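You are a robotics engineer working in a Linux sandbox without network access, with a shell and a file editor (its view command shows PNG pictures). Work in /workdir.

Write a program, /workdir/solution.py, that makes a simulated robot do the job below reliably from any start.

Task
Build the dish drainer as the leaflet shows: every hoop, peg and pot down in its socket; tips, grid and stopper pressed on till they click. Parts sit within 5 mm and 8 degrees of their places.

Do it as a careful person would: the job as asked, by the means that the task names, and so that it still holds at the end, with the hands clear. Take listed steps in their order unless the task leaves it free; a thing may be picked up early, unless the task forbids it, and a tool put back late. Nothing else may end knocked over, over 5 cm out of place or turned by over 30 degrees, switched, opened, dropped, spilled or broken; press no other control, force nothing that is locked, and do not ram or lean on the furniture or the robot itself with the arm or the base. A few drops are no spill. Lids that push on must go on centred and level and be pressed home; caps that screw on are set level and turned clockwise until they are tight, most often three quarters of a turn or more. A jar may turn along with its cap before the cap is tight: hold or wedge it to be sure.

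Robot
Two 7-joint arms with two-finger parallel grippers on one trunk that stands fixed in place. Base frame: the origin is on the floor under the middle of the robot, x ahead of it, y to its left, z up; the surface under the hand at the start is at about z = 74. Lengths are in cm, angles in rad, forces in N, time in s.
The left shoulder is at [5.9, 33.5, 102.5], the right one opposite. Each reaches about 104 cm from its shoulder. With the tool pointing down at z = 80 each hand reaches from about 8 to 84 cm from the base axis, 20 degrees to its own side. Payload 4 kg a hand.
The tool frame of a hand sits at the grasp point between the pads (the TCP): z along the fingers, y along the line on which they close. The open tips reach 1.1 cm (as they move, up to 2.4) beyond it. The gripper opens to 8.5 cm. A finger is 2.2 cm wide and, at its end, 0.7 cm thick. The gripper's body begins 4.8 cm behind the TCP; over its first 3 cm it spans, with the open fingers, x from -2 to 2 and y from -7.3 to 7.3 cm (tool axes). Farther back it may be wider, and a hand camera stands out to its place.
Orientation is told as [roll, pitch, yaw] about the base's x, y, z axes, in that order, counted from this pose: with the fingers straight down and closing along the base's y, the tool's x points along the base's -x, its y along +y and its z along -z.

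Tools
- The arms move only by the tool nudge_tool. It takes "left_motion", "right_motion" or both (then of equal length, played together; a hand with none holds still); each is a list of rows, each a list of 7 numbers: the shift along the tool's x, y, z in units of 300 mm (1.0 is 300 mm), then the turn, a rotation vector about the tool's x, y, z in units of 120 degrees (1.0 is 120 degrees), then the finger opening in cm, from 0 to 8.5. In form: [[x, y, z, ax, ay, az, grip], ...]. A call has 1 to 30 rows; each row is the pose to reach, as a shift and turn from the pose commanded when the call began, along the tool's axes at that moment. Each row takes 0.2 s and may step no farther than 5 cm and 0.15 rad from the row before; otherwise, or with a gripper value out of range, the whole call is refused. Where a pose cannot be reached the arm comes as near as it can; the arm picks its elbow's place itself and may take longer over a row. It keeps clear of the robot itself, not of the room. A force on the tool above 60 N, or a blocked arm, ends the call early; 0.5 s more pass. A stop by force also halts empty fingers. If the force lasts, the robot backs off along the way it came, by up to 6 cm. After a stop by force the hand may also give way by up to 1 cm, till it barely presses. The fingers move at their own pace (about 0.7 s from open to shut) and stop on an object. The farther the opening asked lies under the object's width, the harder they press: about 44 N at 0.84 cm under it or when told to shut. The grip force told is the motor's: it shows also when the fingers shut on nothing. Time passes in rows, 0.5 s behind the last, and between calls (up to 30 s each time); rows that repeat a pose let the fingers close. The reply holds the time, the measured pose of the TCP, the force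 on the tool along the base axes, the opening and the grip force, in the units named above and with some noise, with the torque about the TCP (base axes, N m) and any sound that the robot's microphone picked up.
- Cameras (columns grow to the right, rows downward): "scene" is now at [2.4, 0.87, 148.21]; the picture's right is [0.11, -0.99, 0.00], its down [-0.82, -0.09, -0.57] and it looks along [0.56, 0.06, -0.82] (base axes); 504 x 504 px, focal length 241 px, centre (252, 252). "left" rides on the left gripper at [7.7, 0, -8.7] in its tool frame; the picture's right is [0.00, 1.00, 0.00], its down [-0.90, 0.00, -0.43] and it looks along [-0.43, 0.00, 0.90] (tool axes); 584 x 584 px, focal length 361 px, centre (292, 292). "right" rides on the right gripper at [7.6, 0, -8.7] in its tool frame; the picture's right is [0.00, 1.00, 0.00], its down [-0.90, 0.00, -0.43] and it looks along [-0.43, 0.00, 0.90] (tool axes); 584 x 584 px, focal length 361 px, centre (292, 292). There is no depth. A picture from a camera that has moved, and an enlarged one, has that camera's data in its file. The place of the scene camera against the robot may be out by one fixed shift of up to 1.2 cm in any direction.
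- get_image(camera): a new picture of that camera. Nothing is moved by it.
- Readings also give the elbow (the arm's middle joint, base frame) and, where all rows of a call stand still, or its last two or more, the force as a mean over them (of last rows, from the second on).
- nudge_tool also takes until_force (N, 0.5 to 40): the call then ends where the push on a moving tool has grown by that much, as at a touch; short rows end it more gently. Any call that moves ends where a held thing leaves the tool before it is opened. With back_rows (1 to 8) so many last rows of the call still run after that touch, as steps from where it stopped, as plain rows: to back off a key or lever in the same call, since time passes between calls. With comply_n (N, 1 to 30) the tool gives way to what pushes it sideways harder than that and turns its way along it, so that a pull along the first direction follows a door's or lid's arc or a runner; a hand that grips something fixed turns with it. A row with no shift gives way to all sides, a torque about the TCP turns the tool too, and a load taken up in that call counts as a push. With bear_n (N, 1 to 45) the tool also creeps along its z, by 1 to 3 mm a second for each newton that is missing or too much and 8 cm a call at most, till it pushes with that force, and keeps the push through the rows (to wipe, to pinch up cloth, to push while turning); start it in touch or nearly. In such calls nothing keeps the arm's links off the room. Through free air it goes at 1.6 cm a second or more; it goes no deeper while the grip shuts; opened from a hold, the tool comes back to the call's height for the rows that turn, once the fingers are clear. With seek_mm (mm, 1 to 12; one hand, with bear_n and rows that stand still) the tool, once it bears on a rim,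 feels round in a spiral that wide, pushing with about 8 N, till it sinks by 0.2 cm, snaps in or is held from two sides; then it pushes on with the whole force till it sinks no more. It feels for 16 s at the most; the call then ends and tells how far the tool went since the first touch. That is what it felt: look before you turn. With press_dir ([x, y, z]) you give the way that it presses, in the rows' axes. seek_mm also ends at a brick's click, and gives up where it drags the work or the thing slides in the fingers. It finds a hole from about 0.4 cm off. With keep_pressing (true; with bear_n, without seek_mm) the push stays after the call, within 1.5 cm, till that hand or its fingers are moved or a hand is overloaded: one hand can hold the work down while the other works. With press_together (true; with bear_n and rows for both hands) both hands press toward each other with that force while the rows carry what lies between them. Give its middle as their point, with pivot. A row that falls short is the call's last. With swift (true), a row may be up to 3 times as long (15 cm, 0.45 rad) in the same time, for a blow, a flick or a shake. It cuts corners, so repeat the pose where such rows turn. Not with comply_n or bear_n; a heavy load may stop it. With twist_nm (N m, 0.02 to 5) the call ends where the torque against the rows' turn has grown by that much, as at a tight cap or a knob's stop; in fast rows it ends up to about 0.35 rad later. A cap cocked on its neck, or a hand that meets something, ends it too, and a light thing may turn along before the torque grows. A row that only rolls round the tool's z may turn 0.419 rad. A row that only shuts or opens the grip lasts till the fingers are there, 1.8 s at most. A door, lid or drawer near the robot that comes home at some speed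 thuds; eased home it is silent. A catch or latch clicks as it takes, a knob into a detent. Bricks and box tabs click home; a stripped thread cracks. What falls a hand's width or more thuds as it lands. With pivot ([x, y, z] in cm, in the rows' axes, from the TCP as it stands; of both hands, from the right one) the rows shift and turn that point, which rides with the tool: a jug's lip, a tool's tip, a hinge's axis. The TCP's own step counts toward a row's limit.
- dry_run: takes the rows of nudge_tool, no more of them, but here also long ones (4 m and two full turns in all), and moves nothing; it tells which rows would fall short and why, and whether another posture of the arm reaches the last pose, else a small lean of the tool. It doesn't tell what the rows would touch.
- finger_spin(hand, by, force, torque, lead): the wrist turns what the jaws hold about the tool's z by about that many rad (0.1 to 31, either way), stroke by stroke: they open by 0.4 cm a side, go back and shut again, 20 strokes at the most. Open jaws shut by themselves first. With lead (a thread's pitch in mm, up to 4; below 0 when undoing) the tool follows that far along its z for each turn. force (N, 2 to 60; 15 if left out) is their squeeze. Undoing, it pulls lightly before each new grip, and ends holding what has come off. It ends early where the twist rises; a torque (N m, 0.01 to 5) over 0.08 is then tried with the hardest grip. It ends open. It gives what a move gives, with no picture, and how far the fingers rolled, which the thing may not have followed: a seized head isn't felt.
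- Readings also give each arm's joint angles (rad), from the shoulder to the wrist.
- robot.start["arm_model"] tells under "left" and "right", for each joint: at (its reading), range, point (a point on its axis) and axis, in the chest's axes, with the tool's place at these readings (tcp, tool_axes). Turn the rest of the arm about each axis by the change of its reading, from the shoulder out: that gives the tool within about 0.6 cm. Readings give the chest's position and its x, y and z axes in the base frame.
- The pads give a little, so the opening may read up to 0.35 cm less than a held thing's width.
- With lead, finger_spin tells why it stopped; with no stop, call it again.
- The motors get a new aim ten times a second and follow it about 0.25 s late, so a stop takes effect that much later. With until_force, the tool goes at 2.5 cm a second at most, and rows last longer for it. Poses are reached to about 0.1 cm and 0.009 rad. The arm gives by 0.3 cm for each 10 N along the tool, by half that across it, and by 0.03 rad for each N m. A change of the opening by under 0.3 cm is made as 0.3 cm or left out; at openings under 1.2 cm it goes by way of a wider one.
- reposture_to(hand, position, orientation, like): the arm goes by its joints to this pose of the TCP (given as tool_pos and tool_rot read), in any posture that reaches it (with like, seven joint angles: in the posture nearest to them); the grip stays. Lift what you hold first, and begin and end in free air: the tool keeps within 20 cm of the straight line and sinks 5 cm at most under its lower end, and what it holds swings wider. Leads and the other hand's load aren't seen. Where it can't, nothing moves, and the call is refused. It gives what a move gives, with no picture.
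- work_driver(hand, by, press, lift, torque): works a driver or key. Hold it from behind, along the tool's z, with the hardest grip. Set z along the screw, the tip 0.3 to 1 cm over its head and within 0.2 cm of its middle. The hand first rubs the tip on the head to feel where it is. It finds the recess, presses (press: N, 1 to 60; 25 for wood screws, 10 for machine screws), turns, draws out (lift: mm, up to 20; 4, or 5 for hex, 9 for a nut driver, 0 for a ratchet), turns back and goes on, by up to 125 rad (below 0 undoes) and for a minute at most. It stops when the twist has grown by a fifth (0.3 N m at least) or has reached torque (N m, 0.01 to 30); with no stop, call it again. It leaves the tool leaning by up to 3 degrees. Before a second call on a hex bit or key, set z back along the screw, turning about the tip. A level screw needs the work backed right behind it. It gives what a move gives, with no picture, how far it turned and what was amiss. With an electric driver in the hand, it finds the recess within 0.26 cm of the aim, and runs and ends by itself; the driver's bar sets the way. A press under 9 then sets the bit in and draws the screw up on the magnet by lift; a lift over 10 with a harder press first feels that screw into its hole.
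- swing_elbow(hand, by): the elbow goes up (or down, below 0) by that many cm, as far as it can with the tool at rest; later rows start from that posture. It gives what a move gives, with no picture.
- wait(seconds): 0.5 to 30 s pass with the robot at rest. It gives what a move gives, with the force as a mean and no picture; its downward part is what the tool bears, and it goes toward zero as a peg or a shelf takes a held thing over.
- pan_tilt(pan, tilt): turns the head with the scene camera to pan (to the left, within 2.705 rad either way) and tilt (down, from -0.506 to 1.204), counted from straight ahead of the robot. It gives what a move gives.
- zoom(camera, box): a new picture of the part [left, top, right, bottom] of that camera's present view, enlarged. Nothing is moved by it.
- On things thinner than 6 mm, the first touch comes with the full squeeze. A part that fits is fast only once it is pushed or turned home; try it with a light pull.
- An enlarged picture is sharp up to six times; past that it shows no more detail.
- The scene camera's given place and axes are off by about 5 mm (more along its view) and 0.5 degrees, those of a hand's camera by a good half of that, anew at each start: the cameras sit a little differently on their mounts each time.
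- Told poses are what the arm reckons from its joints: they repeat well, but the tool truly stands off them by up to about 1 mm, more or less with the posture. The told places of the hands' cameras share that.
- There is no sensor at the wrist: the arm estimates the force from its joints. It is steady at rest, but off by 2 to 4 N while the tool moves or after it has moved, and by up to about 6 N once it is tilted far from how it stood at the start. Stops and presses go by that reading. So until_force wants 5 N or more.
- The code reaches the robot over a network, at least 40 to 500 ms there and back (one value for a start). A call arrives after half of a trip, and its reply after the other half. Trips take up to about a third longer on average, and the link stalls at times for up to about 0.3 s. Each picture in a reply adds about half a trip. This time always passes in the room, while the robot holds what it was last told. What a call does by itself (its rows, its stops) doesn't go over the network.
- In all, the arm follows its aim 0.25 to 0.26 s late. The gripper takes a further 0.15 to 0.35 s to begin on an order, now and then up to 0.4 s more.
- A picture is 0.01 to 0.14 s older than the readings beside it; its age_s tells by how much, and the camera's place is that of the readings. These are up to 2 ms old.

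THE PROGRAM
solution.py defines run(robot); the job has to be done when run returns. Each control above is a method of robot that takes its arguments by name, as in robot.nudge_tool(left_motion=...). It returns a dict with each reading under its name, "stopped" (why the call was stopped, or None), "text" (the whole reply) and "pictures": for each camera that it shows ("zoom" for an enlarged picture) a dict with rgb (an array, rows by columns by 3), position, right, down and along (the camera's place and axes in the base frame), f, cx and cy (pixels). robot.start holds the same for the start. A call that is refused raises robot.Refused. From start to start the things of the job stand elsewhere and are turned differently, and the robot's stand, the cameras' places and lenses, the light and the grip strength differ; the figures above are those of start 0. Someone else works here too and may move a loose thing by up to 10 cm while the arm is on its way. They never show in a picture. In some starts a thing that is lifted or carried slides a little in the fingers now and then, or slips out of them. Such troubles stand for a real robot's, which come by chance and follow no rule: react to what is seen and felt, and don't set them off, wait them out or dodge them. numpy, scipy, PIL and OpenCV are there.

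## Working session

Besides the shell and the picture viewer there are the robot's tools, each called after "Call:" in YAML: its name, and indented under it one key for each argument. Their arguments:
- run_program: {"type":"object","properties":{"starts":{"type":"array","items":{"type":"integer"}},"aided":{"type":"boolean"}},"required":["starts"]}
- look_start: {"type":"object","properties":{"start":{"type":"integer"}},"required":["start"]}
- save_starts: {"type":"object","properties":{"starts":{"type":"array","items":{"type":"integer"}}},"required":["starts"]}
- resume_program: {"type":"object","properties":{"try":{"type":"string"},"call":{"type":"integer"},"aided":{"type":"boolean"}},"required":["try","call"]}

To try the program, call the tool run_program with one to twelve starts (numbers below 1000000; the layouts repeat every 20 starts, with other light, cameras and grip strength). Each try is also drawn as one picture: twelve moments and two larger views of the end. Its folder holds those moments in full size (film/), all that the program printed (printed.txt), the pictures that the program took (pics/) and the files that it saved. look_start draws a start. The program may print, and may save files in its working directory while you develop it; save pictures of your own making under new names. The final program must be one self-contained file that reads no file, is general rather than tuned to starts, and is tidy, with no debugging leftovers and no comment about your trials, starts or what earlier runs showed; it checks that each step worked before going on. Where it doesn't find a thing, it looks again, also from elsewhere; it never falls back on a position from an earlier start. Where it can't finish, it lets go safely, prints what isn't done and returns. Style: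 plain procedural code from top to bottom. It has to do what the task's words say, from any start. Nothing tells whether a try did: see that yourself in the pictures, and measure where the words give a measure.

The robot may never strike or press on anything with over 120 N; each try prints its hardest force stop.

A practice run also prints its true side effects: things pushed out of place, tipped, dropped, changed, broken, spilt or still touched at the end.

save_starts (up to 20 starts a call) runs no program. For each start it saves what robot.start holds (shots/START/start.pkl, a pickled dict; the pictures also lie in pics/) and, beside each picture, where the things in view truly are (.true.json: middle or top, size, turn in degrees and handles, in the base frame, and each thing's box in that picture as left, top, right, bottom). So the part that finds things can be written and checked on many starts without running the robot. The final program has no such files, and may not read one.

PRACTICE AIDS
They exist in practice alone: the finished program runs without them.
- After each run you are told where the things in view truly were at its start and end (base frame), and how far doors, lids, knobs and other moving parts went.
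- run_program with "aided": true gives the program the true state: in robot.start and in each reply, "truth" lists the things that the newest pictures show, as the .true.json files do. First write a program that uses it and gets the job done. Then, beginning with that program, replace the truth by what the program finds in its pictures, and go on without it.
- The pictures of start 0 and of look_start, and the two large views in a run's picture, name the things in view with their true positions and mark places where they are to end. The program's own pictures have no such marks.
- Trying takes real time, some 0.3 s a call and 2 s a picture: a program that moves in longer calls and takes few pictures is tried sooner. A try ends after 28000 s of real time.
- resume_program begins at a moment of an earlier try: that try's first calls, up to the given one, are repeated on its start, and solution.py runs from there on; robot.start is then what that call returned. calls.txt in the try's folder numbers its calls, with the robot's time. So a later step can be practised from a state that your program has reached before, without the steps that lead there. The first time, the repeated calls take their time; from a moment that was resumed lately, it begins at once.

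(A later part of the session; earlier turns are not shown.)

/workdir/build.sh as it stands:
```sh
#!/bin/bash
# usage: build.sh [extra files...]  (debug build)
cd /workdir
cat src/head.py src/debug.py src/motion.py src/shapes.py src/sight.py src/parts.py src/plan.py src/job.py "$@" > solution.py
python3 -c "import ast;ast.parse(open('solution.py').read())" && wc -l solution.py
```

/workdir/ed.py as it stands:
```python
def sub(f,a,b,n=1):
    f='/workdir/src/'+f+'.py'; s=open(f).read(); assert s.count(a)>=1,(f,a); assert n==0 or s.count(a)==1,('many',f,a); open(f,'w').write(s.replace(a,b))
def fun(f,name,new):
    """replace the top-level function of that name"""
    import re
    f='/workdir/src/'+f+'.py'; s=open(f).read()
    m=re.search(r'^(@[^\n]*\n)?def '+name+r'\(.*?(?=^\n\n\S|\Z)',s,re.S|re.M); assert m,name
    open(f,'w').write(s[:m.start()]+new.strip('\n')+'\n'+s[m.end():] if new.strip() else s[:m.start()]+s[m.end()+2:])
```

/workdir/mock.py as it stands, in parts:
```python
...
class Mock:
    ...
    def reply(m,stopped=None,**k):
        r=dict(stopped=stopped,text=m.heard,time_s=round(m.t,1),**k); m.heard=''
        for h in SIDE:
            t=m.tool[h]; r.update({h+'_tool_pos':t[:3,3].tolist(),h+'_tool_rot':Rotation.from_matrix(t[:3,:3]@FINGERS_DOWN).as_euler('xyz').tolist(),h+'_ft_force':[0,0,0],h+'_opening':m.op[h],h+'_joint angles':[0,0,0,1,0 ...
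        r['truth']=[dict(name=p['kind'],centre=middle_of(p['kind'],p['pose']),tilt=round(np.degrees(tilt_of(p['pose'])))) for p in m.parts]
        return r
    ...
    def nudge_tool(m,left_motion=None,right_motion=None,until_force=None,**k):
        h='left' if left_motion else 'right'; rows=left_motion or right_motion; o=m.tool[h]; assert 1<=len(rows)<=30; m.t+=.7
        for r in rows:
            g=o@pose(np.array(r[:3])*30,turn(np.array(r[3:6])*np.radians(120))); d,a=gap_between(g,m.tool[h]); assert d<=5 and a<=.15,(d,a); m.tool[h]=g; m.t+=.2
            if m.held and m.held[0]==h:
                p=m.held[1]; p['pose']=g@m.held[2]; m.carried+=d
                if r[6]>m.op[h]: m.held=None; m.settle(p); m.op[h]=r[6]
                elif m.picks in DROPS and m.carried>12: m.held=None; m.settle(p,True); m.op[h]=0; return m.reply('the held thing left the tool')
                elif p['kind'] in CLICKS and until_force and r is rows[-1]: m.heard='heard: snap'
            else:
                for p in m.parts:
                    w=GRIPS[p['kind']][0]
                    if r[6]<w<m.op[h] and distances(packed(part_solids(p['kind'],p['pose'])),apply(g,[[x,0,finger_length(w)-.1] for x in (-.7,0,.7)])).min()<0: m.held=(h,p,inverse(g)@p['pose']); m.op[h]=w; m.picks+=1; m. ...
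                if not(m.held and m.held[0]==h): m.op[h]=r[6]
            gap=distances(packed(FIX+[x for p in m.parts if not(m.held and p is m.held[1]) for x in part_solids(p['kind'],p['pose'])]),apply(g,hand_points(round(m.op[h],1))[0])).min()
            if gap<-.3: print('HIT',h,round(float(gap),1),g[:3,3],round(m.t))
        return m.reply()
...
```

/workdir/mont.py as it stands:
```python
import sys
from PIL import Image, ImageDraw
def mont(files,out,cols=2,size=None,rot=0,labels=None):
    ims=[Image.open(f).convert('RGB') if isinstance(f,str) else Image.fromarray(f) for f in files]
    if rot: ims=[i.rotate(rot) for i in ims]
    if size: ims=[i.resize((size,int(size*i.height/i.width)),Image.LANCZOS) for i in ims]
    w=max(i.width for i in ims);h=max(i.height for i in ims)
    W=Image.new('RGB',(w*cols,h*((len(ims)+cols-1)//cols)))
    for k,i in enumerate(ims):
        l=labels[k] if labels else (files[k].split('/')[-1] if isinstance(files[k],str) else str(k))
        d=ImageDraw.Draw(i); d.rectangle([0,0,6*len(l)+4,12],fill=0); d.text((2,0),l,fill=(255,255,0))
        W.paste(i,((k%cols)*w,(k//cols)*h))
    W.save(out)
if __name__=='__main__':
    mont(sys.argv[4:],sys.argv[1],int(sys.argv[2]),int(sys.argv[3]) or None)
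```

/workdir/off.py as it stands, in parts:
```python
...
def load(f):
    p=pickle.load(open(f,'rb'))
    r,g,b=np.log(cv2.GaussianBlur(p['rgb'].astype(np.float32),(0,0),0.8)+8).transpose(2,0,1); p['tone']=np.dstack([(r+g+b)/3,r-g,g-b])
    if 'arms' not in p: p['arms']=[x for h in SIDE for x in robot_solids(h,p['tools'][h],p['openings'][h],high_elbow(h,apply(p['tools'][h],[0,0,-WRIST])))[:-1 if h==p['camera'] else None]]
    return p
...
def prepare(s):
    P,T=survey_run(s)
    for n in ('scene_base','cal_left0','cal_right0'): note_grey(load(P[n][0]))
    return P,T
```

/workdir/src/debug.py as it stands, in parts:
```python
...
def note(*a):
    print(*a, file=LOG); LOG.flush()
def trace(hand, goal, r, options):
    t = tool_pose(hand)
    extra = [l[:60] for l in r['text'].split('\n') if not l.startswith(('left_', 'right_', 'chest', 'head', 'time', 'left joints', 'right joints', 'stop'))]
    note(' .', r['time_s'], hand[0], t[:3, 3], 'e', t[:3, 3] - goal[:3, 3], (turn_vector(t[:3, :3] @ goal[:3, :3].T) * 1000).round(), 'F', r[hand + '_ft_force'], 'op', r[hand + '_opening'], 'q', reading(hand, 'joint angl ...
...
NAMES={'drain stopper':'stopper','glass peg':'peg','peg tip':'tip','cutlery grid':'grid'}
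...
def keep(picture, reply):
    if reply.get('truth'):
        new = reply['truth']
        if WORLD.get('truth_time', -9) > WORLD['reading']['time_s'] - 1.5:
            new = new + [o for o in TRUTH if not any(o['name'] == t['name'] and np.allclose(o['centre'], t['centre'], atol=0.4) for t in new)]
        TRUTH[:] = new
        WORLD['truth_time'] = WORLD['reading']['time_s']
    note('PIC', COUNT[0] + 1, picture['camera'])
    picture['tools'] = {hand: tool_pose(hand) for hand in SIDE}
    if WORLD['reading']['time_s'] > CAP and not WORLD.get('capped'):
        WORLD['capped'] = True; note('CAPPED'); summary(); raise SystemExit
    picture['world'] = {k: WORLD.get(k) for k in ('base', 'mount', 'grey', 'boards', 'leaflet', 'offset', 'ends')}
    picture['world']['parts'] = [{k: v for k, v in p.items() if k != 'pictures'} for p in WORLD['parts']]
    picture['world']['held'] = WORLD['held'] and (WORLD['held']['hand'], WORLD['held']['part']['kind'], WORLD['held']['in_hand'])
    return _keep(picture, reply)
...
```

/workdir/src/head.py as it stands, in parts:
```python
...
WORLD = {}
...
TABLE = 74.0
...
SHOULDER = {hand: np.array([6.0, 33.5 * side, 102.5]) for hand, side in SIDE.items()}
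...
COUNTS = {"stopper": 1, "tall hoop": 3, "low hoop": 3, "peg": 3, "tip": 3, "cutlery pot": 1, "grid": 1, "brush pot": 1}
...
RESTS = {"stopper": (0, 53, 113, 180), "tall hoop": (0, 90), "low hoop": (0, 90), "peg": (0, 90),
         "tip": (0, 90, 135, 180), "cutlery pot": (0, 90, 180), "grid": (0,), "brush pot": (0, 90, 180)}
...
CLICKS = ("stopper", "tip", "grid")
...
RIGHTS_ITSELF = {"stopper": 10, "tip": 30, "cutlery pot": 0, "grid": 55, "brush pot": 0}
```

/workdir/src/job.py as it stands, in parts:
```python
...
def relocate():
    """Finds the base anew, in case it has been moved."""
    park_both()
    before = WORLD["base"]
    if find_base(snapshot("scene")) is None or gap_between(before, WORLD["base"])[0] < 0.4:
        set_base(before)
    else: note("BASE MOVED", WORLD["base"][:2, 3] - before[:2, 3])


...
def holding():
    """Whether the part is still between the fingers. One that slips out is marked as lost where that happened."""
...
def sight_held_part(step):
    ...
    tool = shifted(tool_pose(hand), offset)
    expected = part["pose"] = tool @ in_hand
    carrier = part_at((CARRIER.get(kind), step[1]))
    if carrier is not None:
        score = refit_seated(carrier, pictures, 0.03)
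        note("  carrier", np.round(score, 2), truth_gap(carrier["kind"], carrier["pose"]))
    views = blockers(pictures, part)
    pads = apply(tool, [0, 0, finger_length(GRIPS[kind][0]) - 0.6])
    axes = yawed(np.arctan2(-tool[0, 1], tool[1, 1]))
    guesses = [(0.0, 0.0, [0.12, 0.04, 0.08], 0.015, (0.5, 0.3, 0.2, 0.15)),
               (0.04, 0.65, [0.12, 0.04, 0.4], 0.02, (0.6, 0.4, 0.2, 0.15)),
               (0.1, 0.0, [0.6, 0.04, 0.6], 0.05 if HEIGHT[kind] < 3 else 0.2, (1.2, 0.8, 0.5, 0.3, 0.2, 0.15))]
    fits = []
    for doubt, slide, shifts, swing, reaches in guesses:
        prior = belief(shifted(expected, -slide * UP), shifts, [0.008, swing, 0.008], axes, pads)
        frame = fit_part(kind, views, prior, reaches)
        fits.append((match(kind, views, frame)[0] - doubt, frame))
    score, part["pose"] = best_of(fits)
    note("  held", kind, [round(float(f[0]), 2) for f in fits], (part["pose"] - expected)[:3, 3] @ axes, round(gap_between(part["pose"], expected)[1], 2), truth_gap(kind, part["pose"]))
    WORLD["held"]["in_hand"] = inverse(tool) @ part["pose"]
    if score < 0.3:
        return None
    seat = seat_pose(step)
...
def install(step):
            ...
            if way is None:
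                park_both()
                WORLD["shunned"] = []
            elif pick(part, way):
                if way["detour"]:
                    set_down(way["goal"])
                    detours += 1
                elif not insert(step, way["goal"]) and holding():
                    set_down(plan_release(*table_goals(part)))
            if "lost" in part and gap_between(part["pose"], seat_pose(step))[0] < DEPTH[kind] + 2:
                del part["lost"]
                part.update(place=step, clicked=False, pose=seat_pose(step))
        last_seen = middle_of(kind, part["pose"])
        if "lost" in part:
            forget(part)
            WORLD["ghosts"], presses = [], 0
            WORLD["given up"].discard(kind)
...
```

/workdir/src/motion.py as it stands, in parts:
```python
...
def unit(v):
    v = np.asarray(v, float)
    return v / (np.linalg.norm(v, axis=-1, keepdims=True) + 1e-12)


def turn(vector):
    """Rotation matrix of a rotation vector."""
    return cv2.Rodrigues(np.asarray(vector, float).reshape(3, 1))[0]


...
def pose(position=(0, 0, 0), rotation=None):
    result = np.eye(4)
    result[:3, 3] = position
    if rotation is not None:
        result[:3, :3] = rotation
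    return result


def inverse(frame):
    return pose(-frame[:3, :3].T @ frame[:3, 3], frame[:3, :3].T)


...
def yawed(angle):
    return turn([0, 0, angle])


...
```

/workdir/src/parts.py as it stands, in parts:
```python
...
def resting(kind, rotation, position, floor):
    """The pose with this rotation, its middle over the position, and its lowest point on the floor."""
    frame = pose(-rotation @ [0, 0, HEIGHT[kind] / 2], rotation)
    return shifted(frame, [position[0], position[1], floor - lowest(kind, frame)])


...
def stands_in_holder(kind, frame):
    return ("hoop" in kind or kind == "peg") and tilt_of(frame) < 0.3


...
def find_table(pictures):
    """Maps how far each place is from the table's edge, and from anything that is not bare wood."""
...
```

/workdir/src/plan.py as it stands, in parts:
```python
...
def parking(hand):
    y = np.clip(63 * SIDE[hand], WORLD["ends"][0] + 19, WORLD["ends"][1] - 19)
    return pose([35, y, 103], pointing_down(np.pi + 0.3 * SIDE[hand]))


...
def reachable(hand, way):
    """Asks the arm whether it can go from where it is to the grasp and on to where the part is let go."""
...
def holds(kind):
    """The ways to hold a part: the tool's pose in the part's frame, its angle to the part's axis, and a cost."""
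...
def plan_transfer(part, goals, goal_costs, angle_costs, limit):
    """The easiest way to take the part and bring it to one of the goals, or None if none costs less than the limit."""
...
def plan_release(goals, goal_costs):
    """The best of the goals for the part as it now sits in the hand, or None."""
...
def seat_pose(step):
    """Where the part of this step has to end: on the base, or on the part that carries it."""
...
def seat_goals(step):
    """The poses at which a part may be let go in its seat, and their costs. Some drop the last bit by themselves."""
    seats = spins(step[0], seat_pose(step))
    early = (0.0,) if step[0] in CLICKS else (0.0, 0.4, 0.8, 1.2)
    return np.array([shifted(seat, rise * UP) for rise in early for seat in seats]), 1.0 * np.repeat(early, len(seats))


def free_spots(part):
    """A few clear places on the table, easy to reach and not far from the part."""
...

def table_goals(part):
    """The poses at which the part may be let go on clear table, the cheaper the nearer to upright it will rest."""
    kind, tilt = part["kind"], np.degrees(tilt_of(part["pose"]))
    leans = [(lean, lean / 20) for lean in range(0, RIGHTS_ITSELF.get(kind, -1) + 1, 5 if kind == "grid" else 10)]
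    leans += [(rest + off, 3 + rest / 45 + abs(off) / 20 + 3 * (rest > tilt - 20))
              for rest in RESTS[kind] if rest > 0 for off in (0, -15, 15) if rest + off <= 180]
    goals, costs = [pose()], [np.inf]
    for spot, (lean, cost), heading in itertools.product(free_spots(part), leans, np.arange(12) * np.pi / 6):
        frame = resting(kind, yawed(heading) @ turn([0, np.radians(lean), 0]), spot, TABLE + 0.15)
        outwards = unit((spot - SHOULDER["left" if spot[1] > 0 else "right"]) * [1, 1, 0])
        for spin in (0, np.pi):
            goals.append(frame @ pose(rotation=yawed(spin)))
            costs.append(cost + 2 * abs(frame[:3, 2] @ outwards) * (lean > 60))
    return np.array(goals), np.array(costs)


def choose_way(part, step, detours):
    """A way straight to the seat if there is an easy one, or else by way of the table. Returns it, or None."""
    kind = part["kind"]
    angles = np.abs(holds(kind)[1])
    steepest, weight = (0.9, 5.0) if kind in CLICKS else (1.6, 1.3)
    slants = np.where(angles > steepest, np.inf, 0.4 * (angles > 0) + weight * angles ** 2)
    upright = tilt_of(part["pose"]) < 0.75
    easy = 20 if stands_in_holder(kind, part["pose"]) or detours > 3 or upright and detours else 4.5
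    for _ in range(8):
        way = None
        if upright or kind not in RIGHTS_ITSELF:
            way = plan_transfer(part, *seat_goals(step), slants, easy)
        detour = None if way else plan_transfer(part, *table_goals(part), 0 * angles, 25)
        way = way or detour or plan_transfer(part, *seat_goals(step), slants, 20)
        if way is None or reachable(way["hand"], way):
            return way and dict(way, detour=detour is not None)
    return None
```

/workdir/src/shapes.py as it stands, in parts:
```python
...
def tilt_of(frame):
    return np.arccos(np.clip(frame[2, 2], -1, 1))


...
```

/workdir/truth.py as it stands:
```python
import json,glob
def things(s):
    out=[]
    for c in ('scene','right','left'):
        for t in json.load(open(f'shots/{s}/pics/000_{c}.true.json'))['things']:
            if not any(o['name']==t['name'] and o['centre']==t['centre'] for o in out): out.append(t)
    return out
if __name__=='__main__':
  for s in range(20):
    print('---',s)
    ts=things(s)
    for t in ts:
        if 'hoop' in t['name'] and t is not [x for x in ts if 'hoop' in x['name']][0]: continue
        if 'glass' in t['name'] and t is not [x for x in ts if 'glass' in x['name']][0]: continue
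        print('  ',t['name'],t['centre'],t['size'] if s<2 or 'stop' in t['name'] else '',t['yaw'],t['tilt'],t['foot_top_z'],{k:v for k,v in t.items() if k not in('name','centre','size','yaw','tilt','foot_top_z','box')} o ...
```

```bash
cd /workdir; cat t10.py; cat > t21.py <<'EOF'
"""lying hoop/peg -> seat feasibility"""
exec(open('off.py').read())
import io,copy
LOG=io.StringIO()
for s in eval(sys.argv[1]):
    P,T=prepare(s); W=pickle.load(open(f'v/world{s}.pkl','rb')); WORLD.update(W); find_table([load(P['scene'][0])]); WORLD.update(unexplored=False,ends=(min(WORLD['ends'][0],-77.),100.)); WORLD['aim']={h:parking(h) for h in SIDE}; out=[]; t0=time.time()
    for step in list(SEATS)[:10]:
        kind=step[0]; part=next(p for p in WORLD['parts'] if p['kind']==kind and p['place'] is None)
        if step in (('tall hoop',0),('tall hoop',2),('low hoop',0),('low hoop',2),('peg',0),('peg',2)):
            angles=np.abs(holds(kind)[1]); slants=np.where(angles>1.6,np.inf,.4*(angles>0)+1.3*angles**2); cs=[]
            for spot in free_spots(part):
                for hd in range(0,360,60):
                    part['pose']=resting(kind,yawed(np.radians(hd))@turn([0,np.pi/2,0]),spot,74); w=plan_transfer(part,*seat_goals(step),slants,25); cs.append(w['cost'] if w else 99)
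            out.append(f"{kind[0]}{step[1]} {min(cs):.0f}/{np.median(cs):.0f}")
        part.update(place=step,pose=seat_pose(step))
    print(s,round(np.degrees(np.arctan2(WORLD['base'][1,0],WORLD['base'][0,0]))),WORLD['base'][:2,3].round(),' '.join(out),f'{time.time()-t0:.0f}s',flush=True)
EOF
export OMP_NUM_THREADS=1; (timeout 560 python3 t21.py 'range(10)' > v/a.txt 2>&1 &  timeout 560 python3 t21.py 'range(10,20)' > v/b.txt 2>&1; wait); cat v/a.txt v/b.txt
```

```text
exec(open('off.py').read())
import io
LOG=io.StringIO()
reachable=lambda h,w:True
def world(s):
    P,T=survey_run(s); WORLD.update(pickle.load(open(f'v/world{s}.pkl','rb'))); WORLD['unexplored']=False
    for h in SIDE: WORLD['aim'][h]=parking(h)
    for p in WORLD['parts']:
        tl=np.degrees(tilt_of(p['pose']))
        if ('pot' in p['kind'] or p['kind']=='tip' and s==13) and tl>150: p['pose']=resting(p['kind'],np.eye(3),middle_of(p['kind'],p['pose']),74.8)
def lean(t): return np.degrees(np.arccos(-t[2,2]))
def show(w,p): 
    return f"{w['hand'][0]} c{w['cost']:.1f} a{np.degrees(np.arccos(-w['hold'][2,2])):.0f} l{lean(w['grasp']):.0f}/{lean(w['end']):.0f}"
if __name__=='__main__':
  for s in eval(sys.argv[1]):
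    world(s); out=[]; tm=0
    for step in SEATS:
        kind=step[0]; part=next(p for p in WORLD['parts'] if p['kind']==kind and p['place'] is None)
        o=''
        for k in range(4):
            t0=time.time()
            w=choose_way(part,step,k); tm=max(tm,time.time()-t0)
            if not w: o+=' NONE'; break
            if w['detour']:
                o+=f" [{np.degrees(tilt_of(part['pose'])):.0f}->{np.degrees(tilt_of(w['goal'])):.0f} {show(w,part)} @{w['goal'][0,3]:.0f},{w['goal'][1,3]:.0f}]"
                g=w['goal']; tl=np.degrees(tilt_of(g)); rest=0 if tl<=RIGHTS_ITSELF.get(kind,0)+1 else min(RESTS[kind],key=lambda r:abs(r-tl))
                part['pose']=resting(kind,frame_along([0,0,0],g[:3,2])[:3,:3]@turn([0,np.radians(rest-tl),0]),middle_of(kind,g),74)
                continue
            tm=max(tm,time.time()-t0)
            if w['cost']>1.6 or o or lean(w['end'])>5 or w['hand']!=('left' if 'hoop' in kind else 'right'): o+=' '+show(w,part)+(f" early{w['goal'][2,3]-seat_pose(step)[2,3]:.1f}" if w['goal'][2,3]-seat_pose(step)[2,3]>.1 else '')
            break
        if o: out.append(f"{kind[:3]}{step[1]}:{o}")
        part['pose']=seat_pose(step); part['place']=step
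    print(s,f'{tm:.1f}s',' | '.join(out),flush=True)
0 -90 [51. 11.] t0 7/8 t2 8/9 l0 8/9 l2 8/9 p0 4/4 p2 4/4 18s
1 -86 [37.  3.] t0 8/10 t2 8/12 l0 8/99 l2 8/99 p0 4/5 p2 4/5 25s
2 -177 [36.  1.] t0 8/11 t2 8/99 l0 9/99 l2 99/99 p0 4/8 p2 4/9 101s
3 173 [48.  2.] t0 8/9 t2 8/9 l0 8/10 l2 8/13 p0 4/6 p2 4/7 66s
4 -82 [40.  8.] t0 7/9 t2 8/10 l0 7/99 l2 8/55 p0 4/5 p2 4/4 18s
5 -96 [62.  9.] t0 8/8 t2 8/10 l0 8/10 l2 9/55 p0 4/4 p2 4/4 16s
6 2 [48.  7.] t0 8/9 t2 8/10 l0 7/9 l2 9/11 p0 4/5 p2 4/5 10s
7 -88 [58.  3.] t0 8/9 t2 9/11 l0 9/99 l2 99/99 p0 4/4 p2 4/4 20s
8 -89 [48.  5.] t0 8/8 t2 8/10 l0 8/10 l2 8/99 p0 4/5 p2 4/4 19s
9 -90 [43. 15.] t0 7/9 t2 8/10 l0 7/99 l2 7/11 p0 4/5 p2 4/4 20s
10 -90 [53. -2.] t0 7/9 t2 8/12 l0 8/12 l2 11/99 p0 4/5 p2 4/4 21s
11 -91 [43.  2.] t0 8/9 t2 8/11 l0 8/12 l2 8/13 p0 4/5 p2 4/5 24s
12 -94 [53.  2.] t0 8/9 t2 9/12 l0 8/10 l2 9/55 p0 4/4 p2 4/4 20s
13 -90 [58. 10.] t0 8/9 t2 8/10 l0 7/9 l2 9/99 p0 4/4 p2 4/4 18s
14 -91 [44. 13.] t0 8/9 t2 8/10 l0 8/10 l2 7/99 p0 4/5 p2 4/4 21s
15 8 [43.  2.] t0 8/9 t2 8/9 l0 8/9 l2 8/13 p0 4/5 p2 4/4 11s
16 -92 [58.  5.] t0 8/9 t2 7/10 l0 8/10 l2 8/10 p0 4/4 p2 4/4 18s
17 -95 [50.  1.] t0 8/9 t2 9/12 l0 9/12 l2 10/56 p0 4/5 p2 4/4 23s
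18 100 [59.  4.] t0 7/8 t2 8/8 l0 8/8 l2 8/8 p0 4/5 p2 4/6 66s
19 -1 [43.  6.] t0 8/9 t2 8/9 l0 8/9 l2 8/55 p0 4/4 p2 4/4 6s
```

```bash
cd /workdir; cat > e5.py <<'EOF'
from ed import *
sub('job','''        before = WORLD["base"]
        relocate()
        return None if WORLD["base"] is before or not holding() else plan_release(*seat_goals(step)) @ inverse(in_hand)
''','''        return relocate()
''')
fun('plan','table_goals','''
def plan_seating(part, step, limit):
    """The easiest way to take the part and bring it to its seat, holding it as straight as may be."""
    angles = np.abs(holds(part["kind"])[1])
    steepest, weight = (0.9, 5.0) if part["kind"] in CLICKS else (1.6, 1.3)
    slants = np.where(angles > steepest, np.inf, 0.4 * (angles > 0) + weight * angles ** 2)
    return plan_transfer(part, *seat_goals(step), slants, limit)


def table_goals(part, step):
    """The poses at which the part may be let go on clear table, the cheaper the easier it is to seat from there."""
    kind, lying, tilt = part["kind"], part["pose"], np.degrees(tilt_of(part["pose"]))
    leans = [(lean, lean / 20) for lean in range(0, RIGHTS_ITSELF.get(kind, -1) + 1, 5 if kind == "grid" else 10)]
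    leans += [(rest + off, 3 + rest / 45 + abs(off) / 20 + 3 * (rest > tilt - 20))
              for rest in RESTS[kind] if rest > 0 for off in (0, -15, 15) if rest + off <= 180]
    goals, costs, easiest = [pose()], [np.inf], 15
    for spot, heading in itertools.product(free_spots(part), np.arange(12) * np.pi / 6):
        outwards = unit((spot - SHOULDER["left" if spot[1] > 0 else "right"]) * [1, 1, 0])
        onwards = 2 * abs(yawed(heading)[:, 0] @ outwards)
        if kind not in RIGHTS_ITSELF:
            part["pose"] = resting(kind, yawed(heading) @ turn([0, np.pi / 2, 0]), spot, TABLE)
            way = plan_seating(part, step, easiest + 1.5)
            onwards = 20 if way is None else way["cost"]
            easiest, part["pose"] = min(easiest, onwards), lying
        for (lean, cost), spin in itertools.product(leans, (0, np.pi)):
            goals.append(resting(kind, yawed(heading) @ turn([0, np.radians(lean), 0]) @ yawed(spin), spot, TABLE + 0.15))
            costs.append(cost + onwards * (lean > RIGHTS_ITSELF.get(kind, -1)))
    return np.array(goals), np.array(costs) - min(costs)
''')
fun('plan','choose_way','''
def choose_way(part, step, detours):
    """A way straight to the seat if there is an easy one, or else by way of the table. Returns it, or None."""
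    kind, upright = part["kind"], tilt_of(part["pose"]) < 0.75
    settled = stands_in_holder(kind, part["pose"]) or detours > (3 if kind in RIGHTS_ITSELF else 0) or upright and detours
    easy = 20 if settled else 4.5 if kind in RIGHTS_ITSELF else 7 if kind == "peg" else 10.5
    spots = None
    for _ in range(8):
        way = plan_seating(part, step, easy) if upright or kind not in RIGHTS_ITSELF else None
        spots = spots or way is None and table_goals(part, step)
        detour = None if way else plan_transfer(part, *spots, 0.0, 25)
        way = way or detour or plan_seating(part, step, 20)
        if way is None or reachable(way["hand"], way):
            return way and dict(way, detour=detour is not None)
    return None
''')
sub('job','plan_release(*table_goals(part))','plan_release(*table_goals(part, step))')
sub('job','''    axes = yawed(np.arctan2(-tool[0, 1], tool[1, 1]))
''','''    axes = yawed(np.arctan2(-tool[0, 1], tool[1, 1]))
    spin = 0.06 if abs(in_hand[1, 1]) > 0.7 else 0.008
''')
sub('job','[0.008, swing, 0.008], axes, pads)','[0.008, swing, spin], axes, pads)')
s=open('src/debug.py').read()
s+='''

exec(open('/workdir/src/trial.py').read()) if os.environ.get('OFFLINE') and os.path.exists('/workdir/src/trial.py') else None
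SEEN = []
def watch(new):
    """logs loose things that jump while no hand was near them"""
    for t in new:
        c = np.array(t['centre']); old = [o for o in SEEN if o['name'] == t['name']]
        if any(np.linalg.norm(o['centre'] - c) < 1.5 for o in old): continue
        full = len(old) >= COUNTS.get(NAMES.get(t['name'], t['name']), 1)
        if full and not any(kind == NAMES.get(t['name'], t['name']) for kind in TOUCHED): note('MOVED', t['name'], c, [o['centre'] for o in old][:3])
        SEEN.append(dict(name=t['name'], centre=c))
TOUCHED = set()
'''
s=s.replace("        new = reply['truth']\n","        new = reply['truth']\n        if WORLD['held']: TOUCHED.add(WORLD['held']['part']['kind'])\n        watch(new)\n")
s=s.replace("def trace(hand, goal, r, options):\n","def trace(hand, goal, r, options):\n    if WORLD['held']: TOUCHED.add(WORLD['held']['part']['kind'])\n")
s=s.replace("exec(open('/workdir/src/trial.py').read()) if os.environ.get('OFFLINE') and os.path.exists('/workdir/src/trial.py') else None\n","")
open('src/debug.py','w').write(s)
EOF
python3 e5.py;  export OMP_NUM_THREADS=1; (timeout 550 python3 mock.py 1 3 9 > v/a.txt 2>&1 &  timeout 550 python3 mock.py 14 6 12 > v/b.txt 2>&1; wait); grep -v HIT v/a.txt | tail -n 12; grep -v HIT v/b.txt | tail -n 12; grep -E "^way|^hunt|^==" v/mock14.txt | sed -n '10,30p' | cut -c1-100; ./build.sh
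```

```text
DROPPED tall hoop [50.43 47.75 92.9 ]
DROPPED low hoop [44.18 38.37 91.25]
Not done: low hoop 3
mock 1 sim 1095 cpu 202 picks 21 seated 15
DROPPED low hoop [34.26 44.89 91.25]
DROPPED peg [40.   -6.53 83.29]
mock 14 sim 1084 cpu 75 picks 21 seated 16
== ('tall hoop', 0) 3 160.3
way ('left', False, 3.9, 'lean', array([30., 30.]), 'to', 0)
== ('tall hoop', 0) 4 178.2
way ('left', False, 4.4, 'lean', array([40., 40.]), 'to', 0)
== ('tall hoop', 0) 5 212.1
== ('tall hoop', 1) 0 212.9
way ('left', False, 0.3, 'lean', array([0., 0.]), 'to', 0)
== ('tall hoop', 1) 1 226.7
way ('left', False, 1.2, 'lean', array([30., 30.]), 'to', 0)
== ('tall hoop', 1) 2 248.1
way ('left', False, 3.2, 'lean', array([0., 0.]), 'to', 0)
== ('tall hoop', 1) 3 268.6
way ('left', False, 3.9, 'lean', array([30., 30.]), 'to', 0)
== ('tall hoop', 1) 4 287.5
way ('left', False, 4.2, 'lean', array([30., 30.]), 'to', 0)
== ('tall hoop', 1) 5 309.3
way ('left', False, 4.5, 'lean', array([40., 40.]), 'to', 0)
== ('tall hoop', 1) 6 347.3
== ('tall hoop', 2) 0 348.1
way ('left', False, 0.2, 'lean', array([0., 0.]), 'to', 0)
== ('tall hoop', 2) 1 361.9
2066 solution.py
```

```bash
cd /workdir; sed -i 's/\[\[x,0,finger_length(w)-.1\] for x in (-.7,0,.7)\]/[[x,0,finger_length(w)-d] for x in (-.7,0,.7) for d in (.1,1,1.6)]/' mock.py; grep -E "^way|^hunt|^==|^exam|^missed|dry" v/mock1.txt | awk "/low hoop', 2/{on=1} on" | head -30 | cut -c1-120
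```

```text
== ('low hoop', 2) 0 444.0
way ('left', False, 0.3, 'lean', array([0., 0.]), 'to', 0)
missed low hoop 0.0 2.2
== ('low hoop', 2) 1 457.8
examined low hoop [0.91, 0.91] [45.77 38.35 78.9 ] 0 T [0.05 0.03 0.03] tilt 0/0
way ('left', False, 0.9, 'lean', array([30., 30.]), 'to', 0)
missed low hoop 0.0 2.2
== ('low hoop', 2) 2 473.6
examined low hoop [0.91, 0.91] [45.77 38.35 78.9 ] 0 T [0.05 0.03 0.03] tilt 0/0
way ('left', False, 3.3, 'lean', array([0., 0.]), 'to', 0)
missed low hoop 0.0 2.2
== ('low hoop', 2) 3 489.2
examined low hoop [0.91, 0.91] [45.77 38.35 78.9 ] 0 T [0.05 0.03 0.03] tilt 0/0
way ('left', False, 3.9, 'lean', array([30., 30.]), 'to', 0)
missed low hoop 0.0 2.2
== ('low hoop', 2) 4 505.0
examined low hoop [0.91, 0.91] [45.77 38.35 78.9 ] 0 T [0.05 0.03 0.03] tilt 0/0
way ('left', False, 5.5, 'lean', array([40., 40.]), 'to', 0)
== ('low hoop', 2) 5 525.7
hunt low hoop [45.72 38.22 91.28]
examined low hoop [0.9, 0.9] [44.22 38.35 75.43] 90 T [ 0.04 -0.02  0.03] tilt 90/90
way None
== ('low hoop', 2) 6 544.4
examined low hoop [0.9, 0.9] [44.22 38.35 75.43] 90 T [ 0.04 -0.02  0.03] tilt 90/90
way None
== ('low hoop', 2) 7 553.7
examined low hoop [0.9, 0.91] [44.22 38.35 75.43] 90 T [ 0.04 -0.02  0.03] tilt 90/90
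way None
== ('low hoop', 2) 8 563.0
examined low hoop [0.9, 0.91] [44.22 38.35 75.43] 90 T [ 0.04 -0.02  0.03] tilt 90/90
```

```bash
cd /workdir && ls && wc -l src/*.py
```

```text
build.sh
e1.py
e2.py
e3.py
e4.py
e5.py
ed.py
exp.py
exp2.py
fk.py
lg.sh
log.txt
mock.py
mont.py
mv.py
obs.pkl
off.py
ov.py
pics
runs
shots
sm.py
solution.py
src
start0
survey_exp.py
t1.py
t10.py
t11.py
t12.py
t13.py
t14.py
t15.py
t16.py
t17.py
t18.py
t19.py
t2.py
t20.py
t21.py
t3.py
t4.py
t5.py
t6.py
t7.py
t8.py
t9.py
tr.py
truth.py
v
xhead.py
xlib.py
    79 src/debug.py
    70 src/head.py
   504 src/job.py
   127 src/motion.py
   432 src/parts.py
   458 src/plan.py
   190 src/shapes.py
   206 src/sight.py
  2066 total
```

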